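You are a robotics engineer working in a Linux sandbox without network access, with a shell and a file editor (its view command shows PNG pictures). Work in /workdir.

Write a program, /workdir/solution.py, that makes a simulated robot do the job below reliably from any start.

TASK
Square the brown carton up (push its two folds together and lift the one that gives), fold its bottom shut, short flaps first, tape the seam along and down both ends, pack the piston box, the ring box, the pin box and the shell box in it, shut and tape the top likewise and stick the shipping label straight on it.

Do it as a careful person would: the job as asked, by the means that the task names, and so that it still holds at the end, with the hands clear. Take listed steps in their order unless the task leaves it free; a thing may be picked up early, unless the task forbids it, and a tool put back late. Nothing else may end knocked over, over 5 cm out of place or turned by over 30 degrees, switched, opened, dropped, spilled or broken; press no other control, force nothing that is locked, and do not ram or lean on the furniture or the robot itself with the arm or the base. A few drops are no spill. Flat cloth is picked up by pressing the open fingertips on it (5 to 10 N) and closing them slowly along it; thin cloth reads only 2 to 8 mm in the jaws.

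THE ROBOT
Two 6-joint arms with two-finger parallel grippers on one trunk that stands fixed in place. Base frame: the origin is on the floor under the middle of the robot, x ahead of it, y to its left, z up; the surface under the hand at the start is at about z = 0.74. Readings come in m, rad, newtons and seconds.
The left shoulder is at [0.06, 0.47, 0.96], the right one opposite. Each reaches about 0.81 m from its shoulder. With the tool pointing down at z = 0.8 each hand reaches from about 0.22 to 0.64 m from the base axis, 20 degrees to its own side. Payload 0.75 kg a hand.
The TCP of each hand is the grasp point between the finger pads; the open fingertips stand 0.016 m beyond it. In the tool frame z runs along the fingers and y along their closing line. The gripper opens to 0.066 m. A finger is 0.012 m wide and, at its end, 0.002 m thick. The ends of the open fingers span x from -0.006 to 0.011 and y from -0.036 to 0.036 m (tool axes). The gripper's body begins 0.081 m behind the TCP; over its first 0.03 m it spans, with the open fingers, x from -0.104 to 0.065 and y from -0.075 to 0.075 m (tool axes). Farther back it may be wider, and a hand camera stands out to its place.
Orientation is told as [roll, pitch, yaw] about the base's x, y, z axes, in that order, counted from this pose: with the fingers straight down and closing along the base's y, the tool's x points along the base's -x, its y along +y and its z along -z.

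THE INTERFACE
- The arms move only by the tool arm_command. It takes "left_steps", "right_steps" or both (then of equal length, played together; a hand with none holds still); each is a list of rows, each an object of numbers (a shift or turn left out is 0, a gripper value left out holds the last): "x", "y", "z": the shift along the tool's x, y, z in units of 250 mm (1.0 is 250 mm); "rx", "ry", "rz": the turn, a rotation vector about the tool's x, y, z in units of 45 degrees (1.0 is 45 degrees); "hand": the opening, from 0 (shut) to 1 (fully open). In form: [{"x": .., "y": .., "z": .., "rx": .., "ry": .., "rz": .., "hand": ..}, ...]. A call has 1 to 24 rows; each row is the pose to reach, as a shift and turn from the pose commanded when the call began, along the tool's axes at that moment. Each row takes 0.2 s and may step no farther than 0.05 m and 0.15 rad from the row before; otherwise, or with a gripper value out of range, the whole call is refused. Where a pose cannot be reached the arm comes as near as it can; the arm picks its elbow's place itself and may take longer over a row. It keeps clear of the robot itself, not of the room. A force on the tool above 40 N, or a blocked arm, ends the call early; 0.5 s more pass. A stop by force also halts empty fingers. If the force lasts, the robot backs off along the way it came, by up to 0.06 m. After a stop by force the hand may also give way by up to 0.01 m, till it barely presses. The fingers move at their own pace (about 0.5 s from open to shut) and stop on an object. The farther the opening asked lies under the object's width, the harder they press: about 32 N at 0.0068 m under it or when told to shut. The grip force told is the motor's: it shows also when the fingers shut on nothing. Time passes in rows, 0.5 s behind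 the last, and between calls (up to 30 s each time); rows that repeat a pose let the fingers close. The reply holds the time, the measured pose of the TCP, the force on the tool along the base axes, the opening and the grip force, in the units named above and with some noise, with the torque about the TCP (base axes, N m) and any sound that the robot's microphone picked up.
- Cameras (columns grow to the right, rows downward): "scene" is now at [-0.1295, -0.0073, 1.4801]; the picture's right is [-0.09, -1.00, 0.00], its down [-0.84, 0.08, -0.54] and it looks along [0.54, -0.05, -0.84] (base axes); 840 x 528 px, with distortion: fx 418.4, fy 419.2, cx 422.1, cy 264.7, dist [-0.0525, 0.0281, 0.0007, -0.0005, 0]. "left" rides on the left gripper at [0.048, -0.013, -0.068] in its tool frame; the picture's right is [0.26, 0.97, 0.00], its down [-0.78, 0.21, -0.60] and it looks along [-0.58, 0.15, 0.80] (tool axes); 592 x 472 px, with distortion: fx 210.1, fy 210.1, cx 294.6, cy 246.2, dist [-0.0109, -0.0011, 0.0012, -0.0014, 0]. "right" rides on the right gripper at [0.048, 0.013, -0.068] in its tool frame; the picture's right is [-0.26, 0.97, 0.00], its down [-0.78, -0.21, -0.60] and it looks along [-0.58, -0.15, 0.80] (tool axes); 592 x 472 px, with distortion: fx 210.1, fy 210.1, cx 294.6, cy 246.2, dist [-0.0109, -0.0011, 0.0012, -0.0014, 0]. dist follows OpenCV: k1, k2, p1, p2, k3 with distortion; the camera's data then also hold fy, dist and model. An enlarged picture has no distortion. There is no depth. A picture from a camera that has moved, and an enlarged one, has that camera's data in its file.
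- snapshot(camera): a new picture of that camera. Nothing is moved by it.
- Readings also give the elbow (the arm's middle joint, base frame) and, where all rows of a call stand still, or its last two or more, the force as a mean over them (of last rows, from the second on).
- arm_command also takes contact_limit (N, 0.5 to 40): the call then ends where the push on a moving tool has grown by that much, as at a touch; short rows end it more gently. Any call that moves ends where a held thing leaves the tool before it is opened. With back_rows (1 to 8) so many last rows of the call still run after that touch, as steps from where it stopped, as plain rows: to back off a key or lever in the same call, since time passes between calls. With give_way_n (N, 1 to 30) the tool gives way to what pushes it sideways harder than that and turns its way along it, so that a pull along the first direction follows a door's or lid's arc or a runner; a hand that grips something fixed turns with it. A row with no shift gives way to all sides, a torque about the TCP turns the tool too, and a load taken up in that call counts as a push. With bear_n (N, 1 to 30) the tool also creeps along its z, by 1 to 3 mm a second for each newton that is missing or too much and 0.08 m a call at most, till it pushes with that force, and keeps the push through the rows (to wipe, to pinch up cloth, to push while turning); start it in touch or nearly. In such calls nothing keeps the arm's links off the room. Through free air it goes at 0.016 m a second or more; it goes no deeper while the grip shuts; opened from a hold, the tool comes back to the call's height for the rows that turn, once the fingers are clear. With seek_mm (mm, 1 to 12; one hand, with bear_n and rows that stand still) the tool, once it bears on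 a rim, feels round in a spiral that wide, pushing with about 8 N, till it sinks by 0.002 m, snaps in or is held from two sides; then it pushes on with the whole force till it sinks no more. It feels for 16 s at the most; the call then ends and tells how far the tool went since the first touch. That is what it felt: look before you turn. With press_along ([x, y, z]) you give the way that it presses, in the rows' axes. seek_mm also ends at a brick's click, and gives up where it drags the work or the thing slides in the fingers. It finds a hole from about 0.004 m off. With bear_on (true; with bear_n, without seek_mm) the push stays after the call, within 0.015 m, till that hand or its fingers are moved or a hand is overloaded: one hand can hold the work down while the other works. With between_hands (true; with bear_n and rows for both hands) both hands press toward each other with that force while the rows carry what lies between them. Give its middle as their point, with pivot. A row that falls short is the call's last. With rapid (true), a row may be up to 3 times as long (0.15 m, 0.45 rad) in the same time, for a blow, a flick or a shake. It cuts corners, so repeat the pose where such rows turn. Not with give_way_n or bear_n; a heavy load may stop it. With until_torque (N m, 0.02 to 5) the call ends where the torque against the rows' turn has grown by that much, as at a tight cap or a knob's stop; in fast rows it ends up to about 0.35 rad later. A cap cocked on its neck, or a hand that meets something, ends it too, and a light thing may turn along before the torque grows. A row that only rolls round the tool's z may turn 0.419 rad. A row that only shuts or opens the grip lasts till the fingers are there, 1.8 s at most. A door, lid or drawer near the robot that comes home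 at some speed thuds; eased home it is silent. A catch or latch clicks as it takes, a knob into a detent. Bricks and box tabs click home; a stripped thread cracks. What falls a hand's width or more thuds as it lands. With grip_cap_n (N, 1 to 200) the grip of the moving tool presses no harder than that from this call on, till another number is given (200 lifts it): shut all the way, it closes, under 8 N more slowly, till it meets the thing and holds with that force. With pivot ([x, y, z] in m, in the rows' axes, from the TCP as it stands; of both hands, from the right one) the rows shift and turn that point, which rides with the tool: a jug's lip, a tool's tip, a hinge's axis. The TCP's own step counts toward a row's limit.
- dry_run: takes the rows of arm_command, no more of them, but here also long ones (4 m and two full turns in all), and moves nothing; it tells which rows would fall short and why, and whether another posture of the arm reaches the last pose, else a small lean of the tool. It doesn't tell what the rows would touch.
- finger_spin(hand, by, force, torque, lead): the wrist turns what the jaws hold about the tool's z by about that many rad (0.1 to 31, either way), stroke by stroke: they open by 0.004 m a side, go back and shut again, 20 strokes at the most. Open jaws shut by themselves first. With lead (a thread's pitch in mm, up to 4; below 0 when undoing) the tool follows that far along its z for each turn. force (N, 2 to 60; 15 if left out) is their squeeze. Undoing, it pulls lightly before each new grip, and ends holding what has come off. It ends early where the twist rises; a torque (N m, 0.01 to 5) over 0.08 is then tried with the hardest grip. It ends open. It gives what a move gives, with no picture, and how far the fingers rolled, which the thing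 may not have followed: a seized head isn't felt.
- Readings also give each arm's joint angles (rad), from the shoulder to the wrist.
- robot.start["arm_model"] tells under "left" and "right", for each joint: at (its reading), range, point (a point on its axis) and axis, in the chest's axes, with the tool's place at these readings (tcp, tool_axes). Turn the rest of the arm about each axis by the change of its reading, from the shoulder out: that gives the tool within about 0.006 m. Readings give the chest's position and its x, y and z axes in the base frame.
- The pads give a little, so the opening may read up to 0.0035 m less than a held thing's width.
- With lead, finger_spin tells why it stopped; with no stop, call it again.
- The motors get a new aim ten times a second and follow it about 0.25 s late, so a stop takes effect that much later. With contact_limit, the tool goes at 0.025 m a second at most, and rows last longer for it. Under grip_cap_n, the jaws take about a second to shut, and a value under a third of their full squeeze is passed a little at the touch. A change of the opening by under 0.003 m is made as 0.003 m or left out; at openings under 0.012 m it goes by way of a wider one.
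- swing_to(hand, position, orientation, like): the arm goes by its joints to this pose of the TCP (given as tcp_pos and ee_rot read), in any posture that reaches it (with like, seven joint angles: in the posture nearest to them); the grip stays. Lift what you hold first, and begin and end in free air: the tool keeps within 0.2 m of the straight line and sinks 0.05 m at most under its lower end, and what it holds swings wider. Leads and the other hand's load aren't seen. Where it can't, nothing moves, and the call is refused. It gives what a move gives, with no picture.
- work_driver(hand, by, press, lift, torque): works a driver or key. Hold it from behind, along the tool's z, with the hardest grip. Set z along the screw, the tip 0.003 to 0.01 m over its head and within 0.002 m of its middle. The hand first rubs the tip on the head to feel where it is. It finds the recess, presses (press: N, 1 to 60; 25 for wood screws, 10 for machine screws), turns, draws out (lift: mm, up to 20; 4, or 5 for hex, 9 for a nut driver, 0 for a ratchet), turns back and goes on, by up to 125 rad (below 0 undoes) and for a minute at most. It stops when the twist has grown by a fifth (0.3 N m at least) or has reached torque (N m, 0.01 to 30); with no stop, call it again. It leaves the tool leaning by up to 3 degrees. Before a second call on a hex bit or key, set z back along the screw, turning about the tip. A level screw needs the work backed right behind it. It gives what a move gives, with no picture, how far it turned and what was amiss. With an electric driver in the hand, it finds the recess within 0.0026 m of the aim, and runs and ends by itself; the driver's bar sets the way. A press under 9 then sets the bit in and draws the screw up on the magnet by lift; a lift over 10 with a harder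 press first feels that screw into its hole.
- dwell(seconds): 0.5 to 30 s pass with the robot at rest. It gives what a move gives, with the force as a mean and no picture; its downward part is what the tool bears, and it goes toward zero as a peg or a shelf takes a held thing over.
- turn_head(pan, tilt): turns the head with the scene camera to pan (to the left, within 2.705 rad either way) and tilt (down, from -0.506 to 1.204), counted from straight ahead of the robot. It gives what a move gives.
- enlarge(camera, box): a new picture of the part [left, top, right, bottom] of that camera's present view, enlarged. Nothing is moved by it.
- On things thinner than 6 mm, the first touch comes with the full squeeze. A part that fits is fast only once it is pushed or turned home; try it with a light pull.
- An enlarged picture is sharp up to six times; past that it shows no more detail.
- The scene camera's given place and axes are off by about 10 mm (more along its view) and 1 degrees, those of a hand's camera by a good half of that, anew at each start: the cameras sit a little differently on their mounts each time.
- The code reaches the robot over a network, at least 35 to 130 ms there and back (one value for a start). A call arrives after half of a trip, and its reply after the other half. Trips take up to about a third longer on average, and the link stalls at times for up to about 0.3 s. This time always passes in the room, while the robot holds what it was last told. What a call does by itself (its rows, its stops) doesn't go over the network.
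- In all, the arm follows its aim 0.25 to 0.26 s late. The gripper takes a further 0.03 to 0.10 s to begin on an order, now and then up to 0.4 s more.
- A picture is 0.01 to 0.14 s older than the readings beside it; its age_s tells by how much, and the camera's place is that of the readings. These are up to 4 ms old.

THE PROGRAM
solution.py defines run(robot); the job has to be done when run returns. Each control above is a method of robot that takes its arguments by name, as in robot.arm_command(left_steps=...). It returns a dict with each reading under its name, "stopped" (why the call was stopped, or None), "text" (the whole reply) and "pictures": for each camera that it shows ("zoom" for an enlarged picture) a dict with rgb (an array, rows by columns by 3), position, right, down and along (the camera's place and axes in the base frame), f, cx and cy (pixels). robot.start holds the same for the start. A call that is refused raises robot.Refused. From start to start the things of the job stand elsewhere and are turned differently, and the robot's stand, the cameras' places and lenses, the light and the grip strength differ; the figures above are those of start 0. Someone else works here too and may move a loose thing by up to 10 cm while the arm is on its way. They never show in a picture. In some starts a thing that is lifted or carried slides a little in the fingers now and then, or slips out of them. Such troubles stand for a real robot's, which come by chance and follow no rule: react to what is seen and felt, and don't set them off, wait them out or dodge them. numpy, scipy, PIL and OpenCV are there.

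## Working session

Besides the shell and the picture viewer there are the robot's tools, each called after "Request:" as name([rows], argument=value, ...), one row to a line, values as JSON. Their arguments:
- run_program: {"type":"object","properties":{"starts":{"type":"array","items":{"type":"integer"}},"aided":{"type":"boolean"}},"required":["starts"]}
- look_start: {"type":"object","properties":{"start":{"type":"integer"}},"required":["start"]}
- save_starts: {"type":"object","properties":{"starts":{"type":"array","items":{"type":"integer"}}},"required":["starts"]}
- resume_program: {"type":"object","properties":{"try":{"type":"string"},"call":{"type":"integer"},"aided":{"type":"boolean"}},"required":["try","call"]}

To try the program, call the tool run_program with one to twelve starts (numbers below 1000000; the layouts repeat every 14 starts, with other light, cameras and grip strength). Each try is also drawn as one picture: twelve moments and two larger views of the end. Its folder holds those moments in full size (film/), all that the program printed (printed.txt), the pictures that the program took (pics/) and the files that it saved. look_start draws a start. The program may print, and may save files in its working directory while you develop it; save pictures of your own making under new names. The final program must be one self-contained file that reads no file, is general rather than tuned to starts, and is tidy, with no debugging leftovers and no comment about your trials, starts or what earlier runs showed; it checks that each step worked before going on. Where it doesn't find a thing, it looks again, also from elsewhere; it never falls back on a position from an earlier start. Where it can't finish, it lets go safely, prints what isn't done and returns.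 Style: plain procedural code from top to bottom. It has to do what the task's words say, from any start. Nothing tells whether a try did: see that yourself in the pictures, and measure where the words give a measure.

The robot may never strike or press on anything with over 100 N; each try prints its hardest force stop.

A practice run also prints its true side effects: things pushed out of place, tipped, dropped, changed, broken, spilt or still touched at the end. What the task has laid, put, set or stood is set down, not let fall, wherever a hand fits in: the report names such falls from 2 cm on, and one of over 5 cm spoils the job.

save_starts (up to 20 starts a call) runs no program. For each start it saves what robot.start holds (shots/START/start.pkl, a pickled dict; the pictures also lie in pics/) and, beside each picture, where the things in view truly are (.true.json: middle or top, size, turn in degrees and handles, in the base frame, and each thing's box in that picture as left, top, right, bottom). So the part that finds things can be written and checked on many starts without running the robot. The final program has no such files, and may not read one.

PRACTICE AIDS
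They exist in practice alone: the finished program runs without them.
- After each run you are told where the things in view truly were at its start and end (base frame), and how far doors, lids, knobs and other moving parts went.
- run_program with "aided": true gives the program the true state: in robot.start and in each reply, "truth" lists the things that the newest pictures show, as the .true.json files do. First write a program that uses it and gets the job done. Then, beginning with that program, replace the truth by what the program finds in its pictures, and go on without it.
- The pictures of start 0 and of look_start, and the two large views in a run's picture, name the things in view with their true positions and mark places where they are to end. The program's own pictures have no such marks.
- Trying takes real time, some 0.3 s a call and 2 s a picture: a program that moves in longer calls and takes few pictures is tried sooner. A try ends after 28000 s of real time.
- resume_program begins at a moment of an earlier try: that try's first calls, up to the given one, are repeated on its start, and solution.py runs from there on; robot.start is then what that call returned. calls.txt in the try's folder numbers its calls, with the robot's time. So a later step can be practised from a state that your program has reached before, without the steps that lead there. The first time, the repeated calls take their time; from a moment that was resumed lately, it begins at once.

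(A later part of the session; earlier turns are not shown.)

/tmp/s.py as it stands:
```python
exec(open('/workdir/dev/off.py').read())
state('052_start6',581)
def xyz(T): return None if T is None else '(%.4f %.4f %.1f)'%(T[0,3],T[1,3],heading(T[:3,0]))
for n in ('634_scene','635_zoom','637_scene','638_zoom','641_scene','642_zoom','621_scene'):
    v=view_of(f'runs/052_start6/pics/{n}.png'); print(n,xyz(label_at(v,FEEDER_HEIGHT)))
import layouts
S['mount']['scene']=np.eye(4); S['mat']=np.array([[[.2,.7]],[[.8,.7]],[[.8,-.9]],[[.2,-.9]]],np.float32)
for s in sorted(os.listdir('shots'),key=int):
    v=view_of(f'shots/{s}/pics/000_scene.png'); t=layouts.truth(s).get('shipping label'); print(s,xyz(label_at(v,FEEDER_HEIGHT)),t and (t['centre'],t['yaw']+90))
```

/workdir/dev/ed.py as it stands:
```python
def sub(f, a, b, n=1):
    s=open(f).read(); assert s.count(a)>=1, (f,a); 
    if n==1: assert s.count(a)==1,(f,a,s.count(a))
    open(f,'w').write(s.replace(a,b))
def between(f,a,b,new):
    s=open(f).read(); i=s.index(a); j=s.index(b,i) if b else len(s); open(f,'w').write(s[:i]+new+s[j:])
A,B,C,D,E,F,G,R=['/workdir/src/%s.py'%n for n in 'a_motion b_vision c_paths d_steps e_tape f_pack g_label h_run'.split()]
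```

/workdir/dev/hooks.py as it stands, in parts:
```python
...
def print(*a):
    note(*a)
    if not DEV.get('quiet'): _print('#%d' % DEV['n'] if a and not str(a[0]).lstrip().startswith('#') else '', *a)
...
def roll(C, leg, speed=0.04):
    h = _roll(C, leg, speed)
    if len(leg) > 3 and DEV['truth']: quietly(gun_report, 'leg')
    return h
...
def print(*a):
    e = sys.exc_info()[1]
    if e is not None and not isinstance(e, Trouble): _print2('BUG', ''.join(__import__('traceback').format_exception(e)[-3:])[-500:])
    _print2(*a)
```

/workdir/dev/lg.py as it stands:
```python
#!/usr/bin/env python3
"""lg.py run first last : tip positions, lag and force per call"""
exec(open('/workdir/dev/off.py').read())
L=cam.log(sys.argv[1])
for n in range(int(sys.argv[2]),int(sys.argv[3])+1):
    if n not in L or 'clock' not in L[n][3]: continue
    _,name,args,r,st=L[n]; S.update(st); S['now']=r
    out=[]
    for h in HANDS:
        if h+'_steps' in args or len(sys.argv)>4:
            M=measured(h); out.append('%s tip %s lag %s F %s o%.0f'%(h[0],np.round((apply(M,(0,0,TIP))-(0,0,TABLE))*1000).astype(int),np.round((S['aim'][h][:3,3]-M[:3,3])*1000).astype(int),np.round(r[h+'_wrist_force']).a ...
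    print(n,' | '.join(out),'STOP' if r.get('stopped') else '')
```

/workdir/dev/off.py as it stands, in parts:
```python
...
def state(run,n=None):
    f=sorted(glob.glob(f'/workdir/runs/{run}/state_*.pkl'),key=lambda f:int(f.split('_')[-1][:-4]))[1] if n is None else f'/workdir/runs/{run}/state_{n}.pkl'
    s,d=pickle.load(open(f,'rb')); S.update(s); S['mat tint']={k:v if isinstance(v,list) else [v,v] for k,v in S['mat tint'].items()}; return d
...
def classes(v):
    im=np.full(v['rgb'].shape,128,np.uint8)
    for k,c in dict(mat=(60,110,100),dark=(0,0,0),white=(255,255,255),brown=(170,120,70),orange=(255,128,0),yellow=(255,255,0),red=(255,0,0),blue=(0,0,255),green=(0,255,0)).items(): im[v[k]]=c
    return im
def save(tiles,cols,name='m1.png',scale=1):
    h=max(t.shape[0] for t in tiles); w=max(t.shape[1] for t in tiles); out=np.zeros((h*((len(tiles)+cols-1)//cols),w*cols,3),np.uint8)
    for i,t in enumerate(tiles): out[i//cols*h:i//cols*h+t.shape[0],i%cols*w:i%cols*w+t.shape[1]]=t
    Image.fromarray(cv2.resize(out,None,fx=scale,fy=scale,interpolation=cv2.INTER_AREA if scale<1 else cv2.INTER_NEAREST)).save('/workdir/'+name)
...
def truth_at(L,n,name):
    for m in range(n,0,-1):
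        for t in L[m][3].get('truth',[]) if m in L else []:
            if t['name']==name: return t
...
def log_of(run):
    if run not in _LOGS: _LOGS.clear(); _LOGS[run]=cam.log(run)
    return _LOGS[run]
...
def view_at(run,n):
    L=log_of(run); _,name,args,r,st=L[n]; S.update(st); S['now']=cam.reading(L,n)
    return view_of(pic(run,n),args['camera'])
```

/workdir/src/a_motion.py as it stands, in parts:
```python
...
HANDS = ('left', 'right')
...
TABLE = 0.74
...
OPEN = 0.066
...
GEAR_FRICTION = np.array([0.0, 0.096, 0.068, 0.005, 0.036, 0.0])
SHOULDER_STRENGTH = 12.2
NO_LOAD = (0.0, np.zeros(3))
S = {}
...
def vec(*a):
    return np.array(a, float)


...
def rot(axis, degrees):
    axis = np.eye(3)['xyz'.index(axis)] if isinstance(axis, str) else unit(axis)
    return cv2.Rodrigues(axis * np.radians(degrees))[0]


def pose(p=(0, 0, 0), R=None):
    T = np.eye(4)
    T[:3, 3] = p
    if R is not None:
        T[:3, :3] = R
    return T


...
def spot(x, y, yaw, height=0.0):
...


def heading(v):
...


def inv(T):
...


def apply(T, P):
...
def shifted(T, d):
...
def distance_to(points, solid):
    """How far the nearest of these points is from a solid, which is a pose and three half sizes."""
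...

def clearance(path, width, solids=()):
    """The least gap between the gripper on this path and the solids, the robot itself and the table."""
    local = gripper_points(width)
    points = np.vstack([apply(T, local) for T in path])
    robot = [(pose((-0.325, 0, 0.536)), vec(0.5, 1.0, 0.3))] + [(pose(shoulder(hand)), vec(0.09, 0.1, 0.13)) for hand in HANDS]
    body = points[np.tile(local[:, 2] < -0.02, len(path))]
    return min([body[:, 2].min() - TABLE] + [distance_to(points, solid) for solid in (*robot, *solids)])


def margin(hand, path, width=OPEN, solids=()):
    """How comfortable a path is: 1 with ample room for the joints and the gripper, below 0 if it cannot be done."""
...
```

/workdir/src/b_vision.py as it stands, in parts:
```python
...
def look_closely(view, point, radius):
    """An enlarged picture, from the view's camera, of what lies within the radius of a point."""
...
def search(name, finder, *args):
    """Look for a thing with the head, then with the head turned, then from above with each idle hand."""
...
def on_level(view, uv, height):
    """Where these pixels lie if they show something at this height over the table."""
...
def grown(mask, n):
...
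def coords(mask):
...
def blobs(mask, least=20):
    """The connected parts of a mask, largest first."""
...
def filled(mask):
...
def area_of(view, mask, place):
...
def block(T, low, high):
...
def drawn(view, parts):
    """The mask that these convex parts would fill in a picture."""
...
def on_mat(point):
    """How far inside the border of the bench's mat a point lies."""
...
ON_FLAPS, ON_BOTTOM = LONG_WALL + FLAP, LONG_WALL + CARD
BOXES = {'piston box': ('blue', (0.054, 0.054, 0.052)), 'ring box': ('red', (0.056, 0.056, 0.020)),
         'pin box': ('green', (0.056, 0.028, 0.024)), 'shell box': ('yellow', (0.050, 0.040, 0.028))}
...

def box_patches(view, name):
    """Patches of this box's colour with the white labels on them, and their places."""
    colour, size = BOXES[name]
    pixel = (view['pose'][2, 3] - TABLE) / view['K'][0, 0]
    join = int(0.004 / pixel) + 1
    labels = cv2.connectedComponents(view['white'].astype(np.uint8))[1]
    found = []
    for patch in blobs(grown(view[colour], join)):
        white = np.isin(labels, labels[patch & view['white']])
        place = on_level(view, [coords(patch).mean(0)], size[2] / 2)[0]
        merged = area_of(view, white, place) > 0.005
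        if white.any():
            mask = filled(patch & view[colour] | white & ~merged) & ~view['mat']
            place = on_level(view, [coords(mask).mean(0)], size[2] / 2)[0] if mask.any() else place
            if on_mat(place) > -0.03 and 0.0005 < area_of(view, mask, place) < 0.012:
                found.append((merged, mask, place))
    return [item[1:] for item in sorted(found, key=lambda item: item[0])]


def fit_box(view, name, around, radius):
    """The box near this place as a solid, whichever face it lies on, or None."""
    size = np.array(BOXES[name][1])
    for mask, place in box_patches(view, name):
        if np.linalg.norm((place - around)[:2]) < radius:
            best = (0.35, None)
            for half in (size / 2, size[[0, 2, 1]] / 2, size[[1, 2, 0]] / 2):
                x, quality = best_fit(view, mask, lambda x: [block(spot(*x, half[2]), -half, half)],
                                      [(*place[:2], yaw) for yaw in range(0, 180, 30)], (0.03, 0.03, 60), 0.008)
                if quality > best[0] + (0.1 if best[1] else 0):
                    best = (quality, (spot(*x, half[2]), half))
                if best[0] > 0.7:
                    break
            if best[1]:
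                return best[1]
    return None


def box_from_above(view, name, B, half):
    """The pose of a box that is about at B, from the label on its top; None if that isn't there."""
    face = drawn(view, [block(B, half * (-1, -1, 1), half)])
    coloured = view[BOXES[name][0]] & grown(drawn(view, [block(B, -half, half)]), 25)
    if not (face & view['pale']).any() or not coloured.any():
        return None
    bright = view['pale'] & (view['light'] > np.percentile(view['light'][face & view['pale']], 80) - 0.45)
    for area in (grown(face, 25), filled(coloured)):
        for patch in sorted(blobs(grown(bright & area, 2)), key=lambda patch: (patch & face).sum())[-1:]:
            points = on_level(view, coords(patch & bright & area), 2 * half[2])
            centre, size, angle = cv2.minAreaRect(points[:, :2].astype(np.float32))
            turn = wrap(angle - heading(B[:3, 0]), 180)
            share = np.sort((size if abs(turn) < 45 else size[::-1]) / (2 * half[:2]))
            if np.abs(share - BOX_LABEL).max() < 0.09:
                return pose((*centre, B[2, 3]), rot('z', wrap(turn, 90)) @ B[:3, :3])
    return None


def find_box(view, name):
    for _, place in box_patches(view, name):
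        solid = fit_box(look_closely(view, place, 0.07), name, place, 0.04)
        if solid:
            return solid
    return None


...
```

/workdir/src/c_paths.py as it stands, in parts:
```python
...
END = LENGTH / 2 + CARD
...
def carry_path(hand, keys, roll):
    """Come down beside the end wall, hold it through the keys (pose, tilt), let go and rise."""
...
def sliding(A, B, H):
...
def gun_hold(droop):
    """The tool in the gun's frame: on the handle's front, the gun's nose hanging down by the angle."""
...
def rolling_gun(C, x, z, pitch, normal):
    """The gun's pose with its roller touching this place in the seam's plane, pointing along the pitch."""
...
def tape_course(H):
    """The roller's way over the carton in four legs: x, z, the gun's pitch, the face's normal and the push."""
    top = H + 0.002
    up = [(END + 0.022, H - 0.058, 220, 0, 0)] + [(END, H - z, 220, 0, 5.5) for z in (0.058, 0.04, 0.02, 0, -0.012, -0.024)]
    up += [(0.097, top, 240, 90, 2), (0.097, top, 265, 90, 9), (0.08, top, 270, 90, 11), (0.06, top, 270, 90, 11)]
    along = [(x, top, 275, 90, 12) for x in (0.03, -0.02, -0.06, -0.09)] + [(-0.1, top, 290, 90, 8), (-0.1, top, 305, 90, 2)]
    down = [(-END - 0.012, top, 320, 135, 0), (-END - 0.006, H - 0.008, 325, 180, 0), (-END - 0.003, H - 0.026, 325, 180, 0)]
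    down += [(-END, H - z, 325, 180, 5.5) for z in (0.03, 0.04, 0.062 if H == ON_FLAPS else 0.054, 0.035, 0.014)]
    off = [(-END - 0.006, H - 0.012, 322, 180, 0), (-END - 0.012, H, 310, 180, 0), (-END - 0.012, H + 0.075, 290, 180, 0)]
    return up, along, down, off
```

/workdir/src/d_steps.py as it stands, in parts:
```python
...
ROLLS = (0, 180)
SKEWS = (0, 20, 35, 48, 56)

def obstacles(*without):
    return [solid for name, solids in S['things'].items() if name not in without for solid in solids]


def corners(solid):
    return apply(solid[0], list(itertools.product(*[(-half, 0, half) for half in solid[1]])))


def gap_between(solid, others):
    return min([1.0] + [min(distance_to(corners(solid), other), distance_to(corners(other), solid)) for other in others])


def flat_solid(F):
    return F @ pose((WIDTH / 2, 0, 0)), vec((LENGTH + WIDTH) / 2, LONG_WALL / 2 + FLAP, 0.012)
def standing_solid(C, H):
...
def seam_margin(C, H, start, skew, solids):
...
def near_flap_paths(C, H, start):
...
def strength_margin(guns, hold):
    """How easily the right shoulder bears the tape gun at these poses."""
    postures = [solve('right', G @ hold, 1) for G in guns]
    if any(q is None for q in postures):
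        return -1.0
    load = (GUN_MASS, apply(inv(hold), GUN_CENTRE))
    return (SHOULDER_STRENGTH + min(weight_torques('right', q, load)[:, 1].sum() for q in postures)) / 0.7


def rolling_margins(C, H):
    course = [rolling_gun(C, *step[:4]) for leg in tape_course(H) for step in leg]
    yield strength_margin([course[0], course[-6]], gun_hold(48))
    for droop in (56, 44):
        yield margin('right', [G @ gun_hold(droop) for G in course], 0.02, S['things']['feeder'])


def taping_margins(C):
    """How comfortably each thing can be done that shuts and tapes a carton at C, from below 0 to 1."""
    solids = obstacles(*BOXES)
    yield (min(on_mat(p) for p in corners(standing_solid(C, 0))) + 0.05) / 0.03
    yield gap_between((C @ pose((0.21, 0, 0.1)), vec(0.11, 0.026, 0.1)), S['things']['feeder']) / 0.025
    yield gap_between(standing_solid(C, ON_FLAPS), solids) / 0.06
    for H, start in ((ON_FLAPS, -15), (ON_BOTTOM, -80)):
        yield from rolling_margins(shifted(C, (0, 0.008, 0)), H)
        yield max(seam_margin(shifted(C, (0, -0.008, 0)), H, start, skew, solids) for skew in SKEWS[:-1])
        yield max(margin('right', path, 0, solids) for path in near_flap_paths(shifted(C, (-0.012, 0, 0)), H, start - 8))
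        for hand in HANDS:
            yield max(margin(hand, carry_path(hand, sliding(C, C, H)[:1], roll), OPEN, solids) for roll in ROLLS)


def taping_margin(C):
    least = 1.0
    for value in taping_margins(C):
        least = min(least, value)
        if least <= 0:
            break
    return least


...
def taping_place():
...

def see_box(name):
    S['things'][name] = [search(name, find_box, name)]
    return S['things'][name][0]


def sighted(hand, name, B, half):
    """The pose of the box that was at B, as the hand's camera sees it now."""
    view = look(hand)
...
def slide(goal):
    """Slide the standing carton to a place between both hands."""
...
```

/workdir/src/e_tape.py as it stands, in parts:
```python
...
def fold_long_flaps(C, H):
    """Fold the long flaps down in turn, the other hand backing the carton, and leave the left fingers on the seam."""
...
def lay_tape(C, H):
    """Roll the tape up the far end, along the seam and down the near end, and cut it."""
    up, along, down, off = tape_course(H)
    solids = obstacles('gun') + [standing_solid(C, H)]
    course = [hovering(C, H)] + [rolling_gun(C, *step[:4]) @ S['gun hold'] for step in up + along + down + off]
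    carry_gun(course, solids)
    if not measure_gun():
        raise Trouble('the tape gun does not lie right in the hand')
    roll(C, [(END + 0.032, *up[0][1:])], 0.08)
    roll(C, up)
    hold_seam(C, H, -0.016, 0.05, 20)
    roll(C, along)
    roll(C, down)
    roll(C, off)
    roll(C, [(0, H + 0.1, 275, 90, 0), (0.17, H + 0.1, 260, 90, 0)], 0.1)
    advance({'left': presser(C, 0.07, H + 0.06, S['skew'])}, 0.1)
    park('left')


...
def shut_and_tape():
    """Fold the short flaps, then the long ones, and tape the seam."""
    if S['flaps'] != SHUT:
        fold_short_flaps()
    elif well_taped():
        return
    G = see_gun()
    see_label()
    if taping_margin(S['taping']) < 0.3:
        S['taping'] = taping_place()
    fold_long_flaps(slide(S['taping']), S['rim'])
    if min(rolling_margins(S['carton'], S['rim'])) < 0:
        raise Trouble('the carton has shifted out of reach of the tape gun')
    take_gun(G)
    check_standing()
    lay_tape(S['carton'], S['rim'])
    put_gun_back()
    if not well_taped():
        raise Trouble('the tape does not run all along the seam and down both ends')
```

```bash
cd /workdir && cat > /tmp/v.py <<'EOF'
exec(open('/workdir/dev/off.py').read())
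import glob
for run in sorted(os.path.basename(r) for r in glob.glob('/workdir/runs/070*')):
    ns=[int(l.split()[1]) for l in open(f'/workdir/runs/{run}/notes.txt') if l.startswith('MARK') and 'tidy_gun' in l]
    state(run,ns[0]); C=S['taping']
    print(run[9:],'(%.3f %.3f %.0f)'%(*C[:2,3],heading(C[:3,0])),np.round(np.minimum(list(taping_margins(C)),9),1))
state('070_start106',508)
for C in (spot(0.342,-0.164,-58),spot(0.339,-0.166,-58),spot(0.341,-0.161,-59)):
    print(np.round(list(rolling_margins(C,ON_BOTTOM)),2))
    course = [rolling_gun(C, *step[:4]) for leg in tape_course(ON_BOTTOM) for step in leg]
    print([np.round([strength_margin([G],gun_hold(d)) for G in course[-12:]],1) for d in (48,55)])
print(S['things']['feeder'][0][0][:3,3],S['things']['gun'][0][0][:3,3])
EOF
python3 /tmp/v.py
```

```text
100 (0.395 -0.150 -49) [1.2 1.5 2.5 0.9 1.  1.  1.  1.  1.  1.  0.8 1.  1.  1.  1.  1.  1. ]
101 (0.365 -0.150 -46) [2.5 1.7 4.  1.4 1.  1.  1.  1.  1.  1.  1.3 1.  1.  1.  1.  1.  1. ]
102 (0.365 -0.150 -46) [1.8 1.6 3.2 1.4 1.  1.  1.  1.  1.  1.  1.3 1.  1.  1.  1.  1.  1. ]
103 (0.350 -0.150 -46) [1.1 1.  3.9 1.5 1.  1.  1.  1.  1.  1.  1.4 1.  1.  1.  1.  1.  1. ]
104 (0.350 -0.180 -52) [1.4 1.1 1.3 1.5 1.  1.  1.  1.  1.  1.  1.5 1.  1.  1.  1.  1.  1. ]
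105 (0.365 -0.150 -46) [1.7 2.5 1.6 1.4 1.  1.  1.  1.  1.  1.  1.3 1.  1.  1.  1.  1.  1. ]
106 (0.335 -0.180 -55) [1.1 0.5 2.3 1.1 1.  1.  1.  1.  1.  1.  1.  1.  1.  1.  0.9 1.  1. ]
107 (0.350 -0.150 -49) [1.3 4.8 0.9 1.  1.  1.  1.  1.  1.  1.  1.  1.  1.  1.  1.  1.  1. ]
108 (0.365 -0.150 -46) [1.9 1.3 1.5 1.4 1.  1.  1.  1.  1.  1.  1.3 1.  1.  1.  1.  1.  1. ]
109 (0.380 -0.135 -46) [0.6 3.  0.7 0.9 1.  1.  1.  1.  1.  1.  0.8 1.  1.  1.  1.  1.  1. ]
110 (0.350 -0.120 -43) [1.4 2.2 0.5 1.  1.  1.  1.  1.  1.  1.  0.9 1.  1.  1.  1.  0.7 1. ]
111 (0.350 -0.150 -49) [1.5 1.3 0.9 1.  1.  1.  1.  1.  1.  1.  1.  1.  1.  1.  1.  1.  1. ]
[0.3  0.58 1.  ]
[array([2.9, 0.6, 0.2, 0.2, 0.3, 0.3, 0.3, 0.3, 0.3, 0.4, 1.5, 3.7]), array([ 2.5,  0.1, -0.3, -0.2, -0.1, -0.1, -0.1, -0.1, -0.1,  0. ,  1.1,  3.3])]
[0.37 0.84 1.  ]
[array([3. , 0.6, 0.2, 0.3, 0.4, 0.4, 0.4, 0.4, 0.4, 0.5, 1.6, 3.8]), array([ 2.5,  0.2, -0.2, -0.1, -0. , -0. , -0.1, -0. , -0. ,  0.1,  1.2,  3.4])]
[  0.05 -60.     1.  ]
[array([ 2.6,  0.3, -0.1, -0. ,  0.1,  0.1,  0.1,  0.1,  0.1,  0.2,  1.2,  3.5]), array([ 2.2, -0.1, -0.6, -0.5, -0.4, -0.4, -0.4, -0.4, -0.4, -0.3,  0.8,  3.1])]
[ 0.627 -0.383  0.777] [ 0.333 -0.564  0.769]
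```

```bash
cd /workdir && cat dev/plan2.py; ls dev shots | head -100 | tr '\n' ' '; cat > /tmp/v.py <<'EOF'
exec(open('/workdir/dev/off.py').read())
import glob,re
for run in sorted(os.path.basename(r) for r in glob.glob('/workdir/runs/070*')+glob.glob('/workdir/runs/069*')):
    ms=[l.split() for l in open(f'/workdir/runs/{run}/notes.txt') if l.startswith('MARK')]
    ns=[int(m[1]) for m in ms if m[2]=='tidy_gun']; out=[]
    for n in ns:
        state(run,n); C=S['taping']; d=inv(C)@S['carton']
        out.append('%.0f,%.0f,%.1f sh %.0f'%(*(1000*d[:2,3]),heading(d[:3,0]),S['shear']))
    print(run[9:],'(%.3f %.3f %.0f)'%(*C[:2,3],heading(C[:3,0])),' | '.join(out))
EOF
python3 /tmp/v.py
```

```text
"""offline: plan all 14 layouts from the truth"""
exec(open('/workdir/dev/off.py').read())
import layouts
state('036_start6')
FRONT={0:.284,1:.221,2:.277,3:.214,4:.237,5:.238,6:.221,7:.245,8:.222,9:.215,10:.253,11:.263,12:.221,13:.215}
LEFT={0:.521,1:.576,2:.525,3:.373,4:.476,5:.482,6:.568,7:.589,8:.488,9:.583,10:.583,11:.66,12:.664,13:.63}
GUN={0:(.39,-.519),2:(.39,-.519),4:(.34,-.569),6:(.34,-.469),10:(.39,-.469),12:(.34,-.369)}
def setup(s):
    T=layouts.truth(s); f,l=FRONT[s],LEFT[s]
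    S['mat']=np.array([[[f,l]],[[1,l]],[[1,l-1.28]],[[f,l-1.28]]],np.float32)
    g=GUN.get(s) or T['red tape gun']['handles'][0][:2]; t=T['shipping label']
    S['things']={'gun':gun_solids(spot(*g,10,GUN_HEIGHT)),'feeder':feeder_solids(spot(*t['centre'][:2],t['yaw']+90,FEEDER_HEIGHT))}
    for n in BOXES:
        if n in T: h=np.array(BOXES[n][1])/2; S['things'][n]=[(spot(*T[n]['centre'][:2],T[n]['yaw'],h[2]),h)]
    return spot(*T['brown carton']['centre'][:2],T['brown carton']['yaw'])
def xyz(T): return '(%.2f %.2f %.0f)'%(T[0,3],T[1,3],heading(T[:3,0]))
if __name__=='__main__':
  for s in map(int,sys.argv[1:] or range(14)):
    F=setup(s); t0=time.time()
    try:
        plan_bench(F); print(s,'tape',xyz(S['taping']),'%.2f'%taping_margin(S['taping']),'pack',xyz(S['packing']),'open',xyz(S['opening']),'%.0fs'%(time.time()-t0),end=' ')
        zones=work_zones(F)
        for k in range(9):
            names=[n for n in BOXES if n in S['things'] and in_the_way(n,zones)]
            if not names: break
            names.sort(key=lambda name: np.linalg.norm(S['things'][name][0][0][:3, 3] - shoulder('left')))
            hand,hold,w,T=shifting_plan(names[0],zones,[flat_solid(F)]); S['things'][names[0]]=[(T,S['things'][names[0]][0][1])]
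            print('| %s %s t%.0f (%.2f %.2f)'%(names[0][:4],hand[0],np.degrees(np.arccos(-hold[2,2])),*T[:2,3]),end=' ')
        print('%.0fs'%(time.time()-t0),end=' ')
        goal=blend(F,S['opening'],min(1.0,1.0/np.linalg.norm(turn_between(F,S['opening'])+1e-9)))
        M=lambda h,ps,w=OPEN:max(margin(h,p,w,obstacles()) for p in ps)
        P,C,O=S['packing'],S['taping'],S['opening']
        r={'drag':[M(h,[dragging_path(h,F,goal,r) for r in (0,180,90,270)],0) for h in HANDS],'open':[best_posture(h,opening_paths(O)[h])[1]/.15 for h in HANDS]}
        for n,keys in dict(stand=standing_up(shifted(O,(0,.02,0)),P),slb=sliding(P,C,ON_FLAPS),slt=sliding(P,C,ON_BOTTOM),flipA=turning_over(P,P,1),flipB=turning_over(P,P,-1)).items(): r[n]=[M(h,[carry_path(h,keys,x) for x in ROLLS]) for h in HANDS]
        r['short']=[min(M(h,[short_flap_path(h,P,H,x) for x in ROLLS]) for H in (ON_FLAPS,ON_BOTTOM)) for h in HANDS]
        for side in (1,-1): r['spread%d'%side]=[M(h,[spreading_path(h,P,ON_BOTTOM,side*SIDE[h],x) for x in ROLLS],0) for h in HANDS]
        r['longR']=[M('right',[long_flap_path('right',C,H,a,0,x) for x in ROLLS],0) for H,a in ((ON_FLAPS,-20),(ON_BOTTOM,-65))]
        print('\n    weak',{k:np.round(v,1).tolist() for k,v in r.items() if min(v)<.6},'skew',pressing_skew(C,ON_FLAPS,-20),pressing_skew(C,ON_BOTTOM,-65))
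    except Trouble as e: print(s,'TROUBLE',e)
dev: calib.py cam.py cartons.py chk.py core.py devtools.py drift.py e0.py e1.py e2.py ed.py errfit.py fl.py fric.py gunlog.py guns.py h1.py handboxes.py hooks.py inhand.py labelgrips.py labels.py last.sh layouts.py lg.py misses.py mock.py mont.py near.py near2.py off.py plan.py plan2.py plan3.py plan4.py slots.py stiff.py t1.py t2.py t3.py tails.py v0.py v1.py v2.py x.sh  shots: 0 1 10 1000 1001 1002 1003 1004 1005 1006 1007 1008 1009 1010 1011 1012 1013 1014 1015 1016 1017 1018 1019 1020 1021 1022 1023 1024 1025 1026 1027 1028 1029 1030 1031 1032 1033 1034 1035 1036 1037 1038 1039 1040 1041 1042 1043 1044 1045 1046 1047 1048 1009 (0.335 -0.180 -55) -4,-0,2.0 sh 87 | -10,12,-3.5 sh 89
1013 (0.350 -0.165 -49) -4,-1,3.4 sh 86 | -9,3,-5.4 sh 91
1021 (0.350 -0.150 -49) -3,-7,2.7 sh 86 | -11,2,-5.6 sh 90
1044 (0.335 -0.180 -55) -2,-1,3.0 sh 87 | -10,9,-4.4 sh 90
1052 (0.395 -0.150 -49) -2,-1,2.7 sh 87 | -11,8,-3.9 sh 89
1057 (0.365 -0.150 -46) -1,-7,2.9 sh 86 | -11,-6,-6.4 sh 92
1059 (0.350 -0.150 -49) -3,-6,2.4 sh 87 | -10,-1,-6.1 sh 91
48 (0.350 -0.180 -52) -2,-1,2.4 sh 85 | -12,12,-5.6 sh 92
53 (0.380 -0.135 -46) -2,-3,2.1 sh 85 | -8,-0,-4.8 sh 91
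100 (0.395 -0.150 -49) -2,-3,2.9 sh 86 | -8,7,-4.3 sh 92
101 (0.365 -0.150 -46) -1,0,2.7 sh 86 | -9,4,-5.3 sh 91
102 (0.365 -0.150 -46) -2,-5,2.8 sh 86 | -5,-2,-4.7 sh 91
103 (0.350 -0.150 -46) -5,3,1.0 sh 86 | -8,3,-7.9 sh 92
104 (0.350 -0.180 -52) -1,-4,1.9 sh 86 | -9,8,-5.5 sh 91
105 (0.365 -0.150 -46) -2,-1,3.1 sh 86 | -11,1,-4.9 sh 90
106 (0.335 -0.180 -55) -2,-4,3.3 sh 86
107 (0.350 -0.150 -49) -3,-8,2.9 sh 85 | -10,-1,-5.3 sh 90
108 (0.365 -0.150 -46) -3,-1,2.2 sh 86 | -12,-0,-4.4 sh 90
109 (0.380 -0.135 -46) -1,-3,2.1 sh 86 | -7,1,-5.2 sh 92
110 (0.350 -0.120 -43) -5,-7,2.6 sh 85 | -11,-3,-2.1 sh 89
111 (0.350 -0.150 -49) -3,-5,3.2 sh 86
```

```bash
cd /workdir && python3 - <<'EOF'
exec(open('/workdir/dev/ed.py').read())
between(D,'def rolling_margins(C, H):','def taping_margin(C):','''def rolling_margins(C, H):
    course = [rolling_gun(C, *step[:4]) for leg in tape_course(H) for step in leg]
    yield strength_margin([course[0], course[-9], course[-6]], gun_hold(54))
    for droop in (56, 44):
        yield margin('right', [G @ gun_hold(droop) for G in course], 0.02, S['things']['feeder'])


def before_folding(C, H):
    """Where to slide the carton, which yields a little to the folding of its long flaps, to have it at C."""
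    return C @ (pose((0.002, 0.003, 0), rot('z', -2.5)) if H == ON_FLAPS else pose((0.009, -0.003, 0), rot('z', 5)))


def taping_margins(C):
    """How comfortably each thing can be done that shuts and tapes a carton at C, from below 0 to 1."""
    solids = obstacles(*BOXES)
    yield (min(on_mat(p) for p in corners(standing_solid(C, 0))) + 0.05) / 0.03
    yield gap_between((C @ pose((0.21, 0, 0.1)), vec(0.11, 0.026, 0.1)), S['things']['feeder']) / 0.025
    yield gap_between(standing_solid(C, ON_FLAPS), solids) / 0.06
    for H, start in ((ON_FLAPS, -15), (ON_BOTTOM, -80)):
        yield from rolling_margins(shifted(C, (0, 0.008, 0)), H)
        yield max(seam_margin(shifted(C, (0, -0.008, 0)), H, start, skew, solids) for skew in SKEWS[:-1])
        yield max(margin('right', path, 0, solids) for path in near_flap_paths(shifted(C, (-0.012, 0, 0)), H, start - 8))
        held = sliding(*[before_folding(C, H)] * 2, H)[:1]
        for hand in HANDS:
            yield max(margin(hand, carry_path(hand, held, roll), OPEN, solids) for roll in ROLLS)


''')
sub(E,"    fold_long_flaps(slide(S['taping']), S['rim'])","    fold_long_flaps(slide(before_folding(S['taping'], S['rim'])), S['rim'])")
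EOF
cat > dev/plan5.py <<'EOF'
exec(open('/workdir/dev/off.py').read())
import glob
for run in sorted(os.path.basename(r) for r in glob.glob('/workdir/runs/070*'))+['069_start1009']+[os.path.basename(r) for r in glob.glob('/workdir/runs/06*_start14')][-1:]:
    ns=[int(l.split()[1]) for l in open(f'/workdir/runs/{run}/notes.txt') if l.startswith('MARK') and 'square_up' in l]
    state(run,ns[0]); C0=S['taping']; t0=time.time(); C=taping_place()
    print(run[9:],'(%.3f %.3f %.0f) ->'%(*C0[:2,3],heading(C0[:3,0])),'(%.3f %.3f %.0f)'%(*C[:2,3],heading(C[:3,0])),np.round(np.minimum(list(taping_margins(C)),9),1),'%.0fs'%(time.time()-t0),flush=True)
EOF
python3 dev/plan5.py
```

```text
100 (0.395 -0.150 -49) -> (0.380 -0.165 -49) [0.7 2.3 2.3 1.  1.  1.  1.  1.  1.  1.  1.  1.  1.  1.  1.  1.  1. ] 14s
101 (0.365 -0.150 -46) -> (0.350 -0.165 -49) [2.  1.2 4.  1.1 1.  1.  1.  1.  1.  1.  1.  1.  1.  1.  1.  1.  1. ] 7s
102 (0.365 -0.150 -46) -> (0.365 -0.165 -49) [1.8 2.  3.  1.1 1.  1.  1.  1.  1.  1.  1.  1.  1.  1.  1.  1.  1. ] 6s
103 (0.350 -0.150 -46) -> (0.350 -0.165 -49) [1.1 1.3 3.1 1.1 1.  1.  1.  1.  1.  1.  1.  1.  1.  1.  1.  1.  1. ] 6s
104 (0.350 -0.180 -52) -> (0.350 -0.180 -52) [1.4 1.1 1.3 1.1 1.  1.  1.  1.  1.  1.  1.1 1.  1.  1.  1.  1.  1. ] 4s
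105 (0.365 -0.150 -46) -> (0.365 -0.165 -49) [1.8 3.5 1.4 1.1 1.  1.  1.  1.  1.  1.  1.  1.  1.  1.  1.  1.  1. ] 5s
106 (0.335 -0.180 -55) -> (0.335 -0.180 -55) [1.1 0.5 2.3 0.6 1.  1.  1.  1.  1.  1.  0.6 1.  1.  1.  0.9 0.6 1. ] 11s
107 (0.350 -0.150 -49) -> (0.365 -0.150 -46) [1.8 3.7 0.8 1.  1.  1.  1.  1.  1.  1.  0.9 1.  1.  1.  1.  1.  1. ] 53s
108 (0.365 -0.150 -46) -> (0.365 -0.165 -49) [2.  2.3 1.3 1.1 1.  1.  1.  1.  1.  1.  1.  1.  1.  1.  1.  1.  1. ] 4s
109 (0.380 -0.135 -46) -> (0.380 -0.150 -46) [0.5 3.4 0.5 0.5 1.  1.  1.  1.  1.  1.  0.4 1.  1.  1.  1.  1.  0.5] 12s
110 (0.350 -0.120 -43) -> (0.350 -0.120 -43) [1.4 2.2 0.5 0.6 1.  1.  1.  1.  1.  1.  0.5 1.  1.  1.  1.  0.6 1. ] 28s
111 (0.350 -0.150 -49) -> (0.350 -0.150 -46) [1.5 0.8 0.9 1.1 1.  1.  1.  1.  1.  1.  1.  1.  1.  1.  1.  0.7 1. ] 26s
1009 (0.335 -0.180 -55) -> (0.350 -0.180 -52) [1.5 0.8 1.2 1.1 1.  1.  1.  1.  1.  1.  1.1 1.  1.  1.  1.  1.  1. ] 14s
14 (0.395 -0.150 -49) -> (0.380 -0.165 -49) [0.6 2.3 2.4 1.  1.  1.  1.  1.  1.  1.  1.  1.  1.  1.  1.  1.  1. ] 12s
```

```bash
cd /workdir && python3 - <<'EOF'
exec(open('/workdir/dev/ed.py').read())
sub(A,"SHOULDER_STRENGTH = 12.2","SHOULDER_STRENGTH = 12.4")
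sub(D,"for q in postures)) / 0.7","for q in postures)) / 0.9")
sub(C,"""    down += [(-END, H - z, 325, 180, 5.5) for z in (0.03, 0.04, 0.062 if H == ON_FLAPS else 0.054, 0.035, 0.014)]
""","""    depths = (0.03, 0.04, 0.062 if H == ON_FLAPS else 0.054, 0.035, 0.014)
    down += [(-END, H - z, 325, 180, push) for z, push in zip(depths, (6, 6.5, 7.5, 7.5, 7))]
""")
sub(E,"""    roll(C, down)
""","""    if 'rip' not in roll(C, down):
        roll(C, [(*step[:4], 9.5) for step in down[3:]])
""")
EOF
grep -v "leg\|roll" runs/070_start111/notes.txt | cut -c1-150 | tail -22; cat > /tmp/v.py <<'EOF'
exec(open('/workdir/dev/off.py').read())
run='070_start111'; state(run,368) if os.path.exists('/workdir/runs/070_start111/state_368.pkl') else state(run); L=log_of(run)
print([(n,L[n][1][:4],L[n][2].get('camera')) for n in range(375,421) if L[n][1] in('snapshot','enlarge')])
last=None
for n in range(1,421):
    t=[t for t in L[n][3].get('truth',[]) if t['name']=='pin box']
    if t and t[0]['centre']!=last: print(n,t[0]['centre'],t[0]['yaw'],t[0].get('tilt'),end='; '); last=t[0]['centre']
EOF
python3 /tmp/v.py; python3 dev/lg.py 070_start111 340 347;  python3 dev/lg.py 070_start111 384 396
```

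```text
#150 = bw=96 [0.423, 0.088, 0.742] -91.0 0
MARK 150 stand_up  t=280
#168 =  [0.303, 0.019, 0.866] -91.0 90
MARK 168 shut_and_tape  t=302
#256 = bbf=90 bw=92 fbf=90 ftf=2 lbf=95 lw=88 rbf=95 rw=88 [0.289, -0.203, 0.866] -46.0 90
MARK 256 tidy_gun  t=500
MARK 258 turn_over  t=500
#291 =  [0.456, 0.022, 0.792] -90.0 90
MARK 291 spread_long_flaps  t=553
#304 =  [0.454, 0.021, 0.792] -91.0 90
MARK 304 pack_box piston box t=579
MARK 334 pack_box ring box t=623
  #345 pick_box STOPPED: stopped in row 10 (left hand): the force on the tool changed by as much as was asked; the 
pack box: the arms were stopped: stopped in row 10 (left hand): the force on the tool changed by as much as was asked; the commanded pose now lies on 
MARK 375 pack_box pin box t=677
  #393 pick_box STOPPED: stopped in row 9 (left hand): the held thing left the tool; the commanded pose is now the 
  #393 pick_box: heard: thud
pack box: the arms were stopped: stopped in row 9 (left hand): the held thing left the tool; the commanded pose is now the measured one
pack box: the pin box slipped out
pack box: the pin box is not in sight
pack box: the pin box is not in sight
Not done: pack the pin box, pack the shell box, shut and tape the top, put the tape gun back, stick the label on, check the label.
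[(376, 'snap', 'scene'), (377, 'enla', 'scene'), (378, 'snap', 'scene'), (379, 'enla', 'scene'), (380, 'snap', 'scene'), (381, 'enla', 'scene'), (384, 'snap', 'left'), (386, 'snap', 'left'), (398, 'snap', 'scene'), (399, 'enla', 'scene'), (402, 'snap', 'left'), (405, 'snap', 'scene'), (407, 'snap', 'scene'), (410, 'snap', 'scene'), (414, 'snap', 'left'), (419, 'snap', 'right')]
1 [0.599, 0.16, 0.752] 53.0 0; 392 [0.599, 0.161, 0.752] 53.0 0; 393 [0.557, 0.164, 0.752] 40.0 180; 340 l tip [285 375 110] lag [ 1  2 -4] F [ 0 -1  2] o66 
342 l tip [295 378  53] lag [-2  3 -2] F [0 0 2] o66 
344 l tip [294 375  52] lag [0 0 0] F [-3  2  1] o66 
345 l tip [301 374  21] lag [ -3   3 -14] F [1 1 7] o66 STOP
346 l tip [297 372 245] lag [1 1 0] F [ 0  0 -4] o66 
347 l tip [406 363 443] lag [ 2  0 -1] F [-4  1 -4] o66 
385 l tip [592 161  56] lag [ 0  3 -2] F [-8  4  1] o66 
387 l tip [594 161  55] lag [-2  3 -2] F [-3  2  1] o66 
388 l tip [591 166  48] lag [0 1 3] F [10 -5 -3] o66 
389 l tip [591 166  54] lag [ 1 -1  2] F [-4  3  0] o66 
390 l tip [599 157  15] lag [ 0  2 -4] F [-9  4  2] o66 
391 l tip [601 159  10] lag [-1  2 -4] F [2 0 1] o66 
392 l tip [600 160   8] lag [-1  1 -3] F [-1  0  5] o55 
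393 l tip [586 169 185] lag [ 0  0 51] F [ 3 -1  0] o0 STOP
394 l tip [579 177 295] lag [ -2  -2 -17] F [-2  2 -3] o0 
395 l tip [567 187 372] lag [  2  -3 -15] F [-8  4 -5] o0 
396 l tip [389 344 446] lag [  0  -3 -11] F [ 3 -1  3] o0 
```

```bash
cd /workdir && cat > /tmp/v.py <<'EOF'
exec(open('/workdir/dev/off.py').read())
run='070_start111'; state(run,375); L=log_of(run)
vs=[view_at(run,n) for n in (405,414,419)]
save([vs[0]['rgb'][150:430,220:620].repeat(2,0).repeat(2,1)[:472,:592],vs[1]['rgb'],classes(vs[0])[150:430,220:620].repeat(2,0).repeat(2,1)[:472,:592],classes(vs[1])],2)
EOF
python3 /tmp/v.py
```

```text
(no output)
```

View /workdir/m1.png

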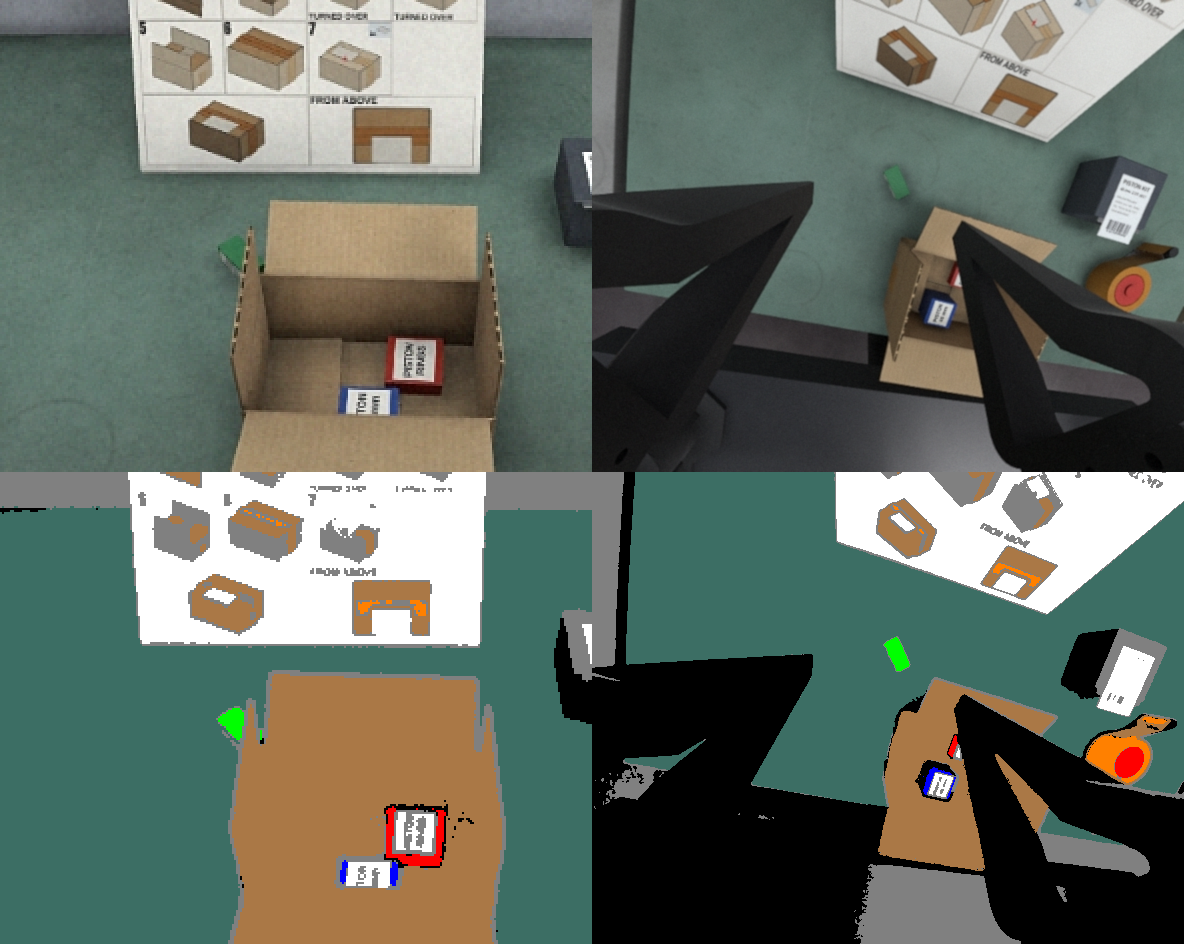

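```bash
cd /workdir && cat > dev/boxq.py <<'EOF'
exec(open('/workdir/dev/off.py').read())
_bf=best_fit; Q=[]
def best_fit(*a):
    r=_bf(*a); Q.append(r[1]); return r
res={n:[] for n in BOXES}
for run in sys.argv[1:]:
    state(run); L=log_of(run)
    for n in sorted(L):
        if L[n][1]=='enlarge' and L[n][2]['box'][2]-L[n][2]['box'][0]<112 and L[n][2]['camera']=='scene':
            v=view_at(run,n); c=on_level(v,[np.array(v['mat'].shape[::-1])/2],0.015)[0]
            for name in BOXES:
                t=truth_at(L,n,name)
                if t and np.linalg.norm(c[:2]-t['centre'][:2])<0.025:
                    Q.clear(); r=fit_box(v,name,c,0.04)
                    if r is None: res[name].append((0,-1,run,n)); continue
                    res[name].append((round(max(Q),2),int(1000*np.linalg.norm(r[0][:2,3]-t['centre'][:2])),run[4:],n))
for name,r in res.items():
    r.sort(); print(name,len(r),'median',r[len(r)//2][0],'worst',r[:7],'maxerr',sorted(r,key=lambda x:-x[1])[:2])
EOF
time python3 dev/boxq.py $(ls runs | grep '^069\|^070')
```

```text
piston box 76 median 0.99 worst [(np.float64(0.64), 10, 'start100', 158), (np.float64(0.65), 10, 'start100', 346), (np.float64(0.96), 5, 'start53', 296), (np.float64(0.98), 0, 'start102', 78), (np.float64(0.98), 0, 'start102', 320), (np.float64(0.98), 3, 'start103', 182), (np.float64(0.98), 4, 'start103', 413)] maxerr [(np.float64(0.64), 10, 'start100', 158), (np.float64(0.65), 10, 'start100', 346)]
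ring box 79 median 1.0 worst [(np.float64(0.99), 2, 'start105', 80), (np.float64(0.99), 2, 'start108', 82), (np.float64(0.99), 2, 'start108', 351), (np.float64(0.99), 3, 'start101', 428), (np.float64(0.99), 3, 'start105', 374), (np.float64(0.99), 4, 'start1013', 79), (np.float64(0.99), 4, 'start1013', 136)] maxerr [(np.float64(1.0), 11, 'start101', 85), (np.float64(1.0), 11, 'start101', 163)]
pin box 79 median 0.95 worst [(np.float64(0.86), 6, 'start1044', 137), (np.float64(0.87), 2, 'start110', 114), (np.float64(0.87), 2, 'start110', 406), (np.float64(0.87), 11, 'start1052', 408), (np.float64(0.88), 6, 'start104', 374), (np.float64(0.88), 6, 'start1044', 83), (np.float64(0.89), 6, 'start104', 372)] maxerr [(np.float64(0.87), 11, 'start1052', 408), (np.float64(0.9), 11, 'start1052', 80)]
shell box 79 median 1.0 worst [(np.float64(0.93), 3, 'start108', 402), (np.float64(0.98), 4, 'start103', 136), (np.float64(0.98), 4, 'start103', 496), (np.float64(0.98), 4, 'start108', 139), (np.float64(0.99), 0, 'start102', 131), (np.float64(0.99), 0, 'start102', 480), (np.float64(0.99), 2, 'start1044', 477)] maxerr [(np.float64(1.0), 11, 'start1059', 155), (np.float64(1.0), 11, 'start1059', 443)]
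real	1m6.336s
user	0m59.002s
sys	0m1.457s
```

```bash
cd /workdir && python3 - <<'EOF'
exec(open('/workdir/dev/ed.py').read())
between(B,'def box_patches(view, name):','def box_from_above','''def box_patches(view, name):
    """Patches of this box's colour with the white labels on them, and their places. A fallen box may show no label."""
    colour, size = BOXES[name]
    pixel = (view['pose'][2, 3] - TABLE) / view['K'][0, 0]
    join = int(0.004 / pixel) + 1
    labels = cv2.connectedComponents(view['white'].astype(np.uint8))[1]
    found = []
    for patch in blobs(grown(view[colour], join)):
        white = np.isin(labels, labels[patch & view['white']])
        place = on_level(view, [coords(patch).mean(0)], size[2] / 2)[0]
        merged = area_of(view, white, place) > 0.005
        vacant = all(distance_to([place], solid) > 0.01 for solid in obstacles(*BOXES))
        if white.any() or name in S['dropped'] and vacant:
            mask = filled(patch & view[colour] | white & ~merged) & ~view['mat']
            place = on_level(view, [coords(mask).mean(0)], size[2] / 2)[0] if mask.any() else place
            if on_mat(place) > -0.03 and 0.0005 < area_of(view, mask, place) < 0.012:
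                found.append((merged or not white.any(), mask, place))
    return [item[1:] for item in sorted(found, key=lambda item: item[0])]


def fit_box(view, name, around, radius, shown=0.0):
    """The box near this place as a solid, whichever face it lies on, if at least this share of it shows; else None."""
    size = np.array(BOXES[name][1])
    for mask, place in box_patches(view, name):
        if np.linalg.norm((place - around)[:2]) < radius:
            best = (0.35, None)
            for half in (size / 2, size[[0, 2, 1]] / 2, size[[1, 2, 0]] / 2):
                x, quality = best_fit(view, mask, lambda x: [block(spot(*x, half[2]), -half, half)],
                                      [(*place[:2], yaw) for yaw in range(0, 180, 30)], (0.03, 0.03, 60), 0.008)
                if quality > best[0] + (0.1 if best[1] else 0):
                    best = (quality, (spot(*x, half[2]), half))
                if best[0] > 0.7:
                    break
            if best[1] and mask[drawn(view, [corners(best[1])])].mean() > shown:
                return best[1]
    return None


''')
sub(B,'''def find_box(view, name):
    for _, place in box_patches(view, name):
        solid = fit_box(look_closely(view, place, 0.07), name, place, 0.04)
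''','''def find_box(view, name, shown):
    for _, place in box_patches(view, name):
        solid = fit_box(look_closely(view, place, 0.07), name, place, 0.04, shown)
''')
sub(D,'''def see_box(name):
    S['things'][name] = [search(name, find_box, name)]
    return S['things'][name][0]
''','''def see_box(name):
    """Find a box from where nothing hides it, else from what shows of it."""
    try:
        S['things'][name] = [search(name, find_box, name, 0.75)]
    except Trouble:
        S['things'][name] = [search(name, find_box, name, 0.0)]
''')
# move the two helpers to the geometry part
sub(D,'''def obstacles(*without):
    return [solid for name, solids in S['things'].items() if name not in without for solid in solids]


def corners(solid):
    return apply(solid[0], list(itertools.product(*[(-half, 0, half) for half in solid[1]])))


''','')
sub(A,'''def clearance(path''','''def corners(solid):
    return apply(solid[0], list(itertools.product(*[(-half, 0, half) for half in solid[1]])))


def obstacles(*without):
    return [solid for name, solids in S['things'].items() if name not in without for solid in solids]


def clearance(path''')
EOF
grep -n "see_box(" src/*.py; cat > /tmp/v.py <<'EOF'
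exec(open('/workdir/dev/off.py').read())
run='070_start111'; state(run,375); L=log_of(run); S['dropped'].add('pin box')
_bf=best_fit
def best_fit(*a):
    r=_bf(*a); print('   q',np.round(r[1],2),r[0]); return r
for n in (405,414,419):
    v=view_at(run,n); P=box_patches(v,'pin box'); print(n,[p[1] for p in P])
    for m,p in P:
        s=fit_box(v,'pin box',p,0.04)
        if s: print(s[0][:3,3],heading(s[0][:3,0]),s[1],m[drawn(v,[corners(s)])].mean())
EOF
python3 /tmp/v.py; sed -i 's/Q.clear(); r=fit_box(v,name,c,0.04)/Q.clear(); r=fit_box(v,name,c,0.04); Q[:]=[box_patches(v,name)[0][0][drawn(v,[corners(r)])].mean()] if r else Q/' dev/boxq.py; sed -i 's/round(max(Q),2)/float(round(max(Q),2))/' dev/boxq.py; python3 dev/boxq.py $(ls runs | grep '^069\|^070')
```

```text
src/d_steps.py:100:        see_box(name)
src/d_steps.py:229:def see_box(name):
src/d_steps.py:331:    see_box(name)
src/d_steps.py:338:    see_box(name)
src/f_pack.py:93:    see_box(name)
405 [array([0.574, 0.177, 0.752])]
   q 0.52 [ 0.564  0.159 42.992]
   q 0.48 [ 0.56   0.159 46.733]
   q 0.19 [ 0.579  0.176 30.024]
[0.564 0.159 0.752] 42.99221359923791 [0.028 0.014 0.012] 0.2943820224719101
414 [array([0.558, 0.162, 0.752])]
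   q 0.79 [ 0.558  0.162 42.466]
[0.558 0.162 0.752] 42.46604065398962 [0.028 0.014 0.012] 0.8867924528301887
419 [array([0.557, 0.166, 0.752])]
   q 0.87 [ 0.555  0.163 41.027]
[0.555 0.163 0.752] 41.02677253494191 [0.028 0.014 0.012] 0.86875
piston box 76 median 0.97 worst [(0.91, 3, 'start101', 136), (0.91, 3, 'start101', 400), (0.93, 7, 'start1009', 80), (0.93, 7, 'start1009', 163), (0.94, 0, 'start102', 78), (0.94, 0, 'start102', 320), (0.96, 2, 'start1057', 79)] maxerr [(0.98, 10, 'start100', 346), (0.99, 10, 'start100', 158)]
ring box 79 median 0.96 worst [(0.89, 0, 'start102', 428), (0.9, 4, 'start1013', 79), (0.9, 4, 'start1013', 136), (0.91, 5, 'start103', 79), (0.91, 5, 'start103', 138), (0.91, 5, 'start106', 112), (0.92, 2, 'start108', 351)] maxerr [(0.96, 11, 'start101', 85), (0.96, 11, 'start101', 163)]
pin box 79 median 0.95 worst [(0.74, 2, 'start1021', 368), (0.74, 2, 'start1021', 370), (0.77, 1, 'start111', 379), (0.77, 1, 'start111', 381), (0.91, 1, 'start102', 454), (0.91, 2, 'start110', 406), (0.91, 3, 'start1057', 414)] maxerr [(0.94, 11, 'start1052', 410), (0.95, 11, 'start1052', 80)]
shell box 79 median 0.92 worst [(0.74, 6, 'start1009', 161), (0.75, 3, 'start1052', 86), (0.76, 2, 'start1057', 164), (0.76, 2, 'start1057', 438), (0.76, 3, 'start1052', 82), (0.79, 2, 'start1044', 488), (0.79, 6, 'start1009', 517)] maxerr [(0.91, 11, 'start1059', 155), (0.93, 11, 'start1059', 443)]
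```

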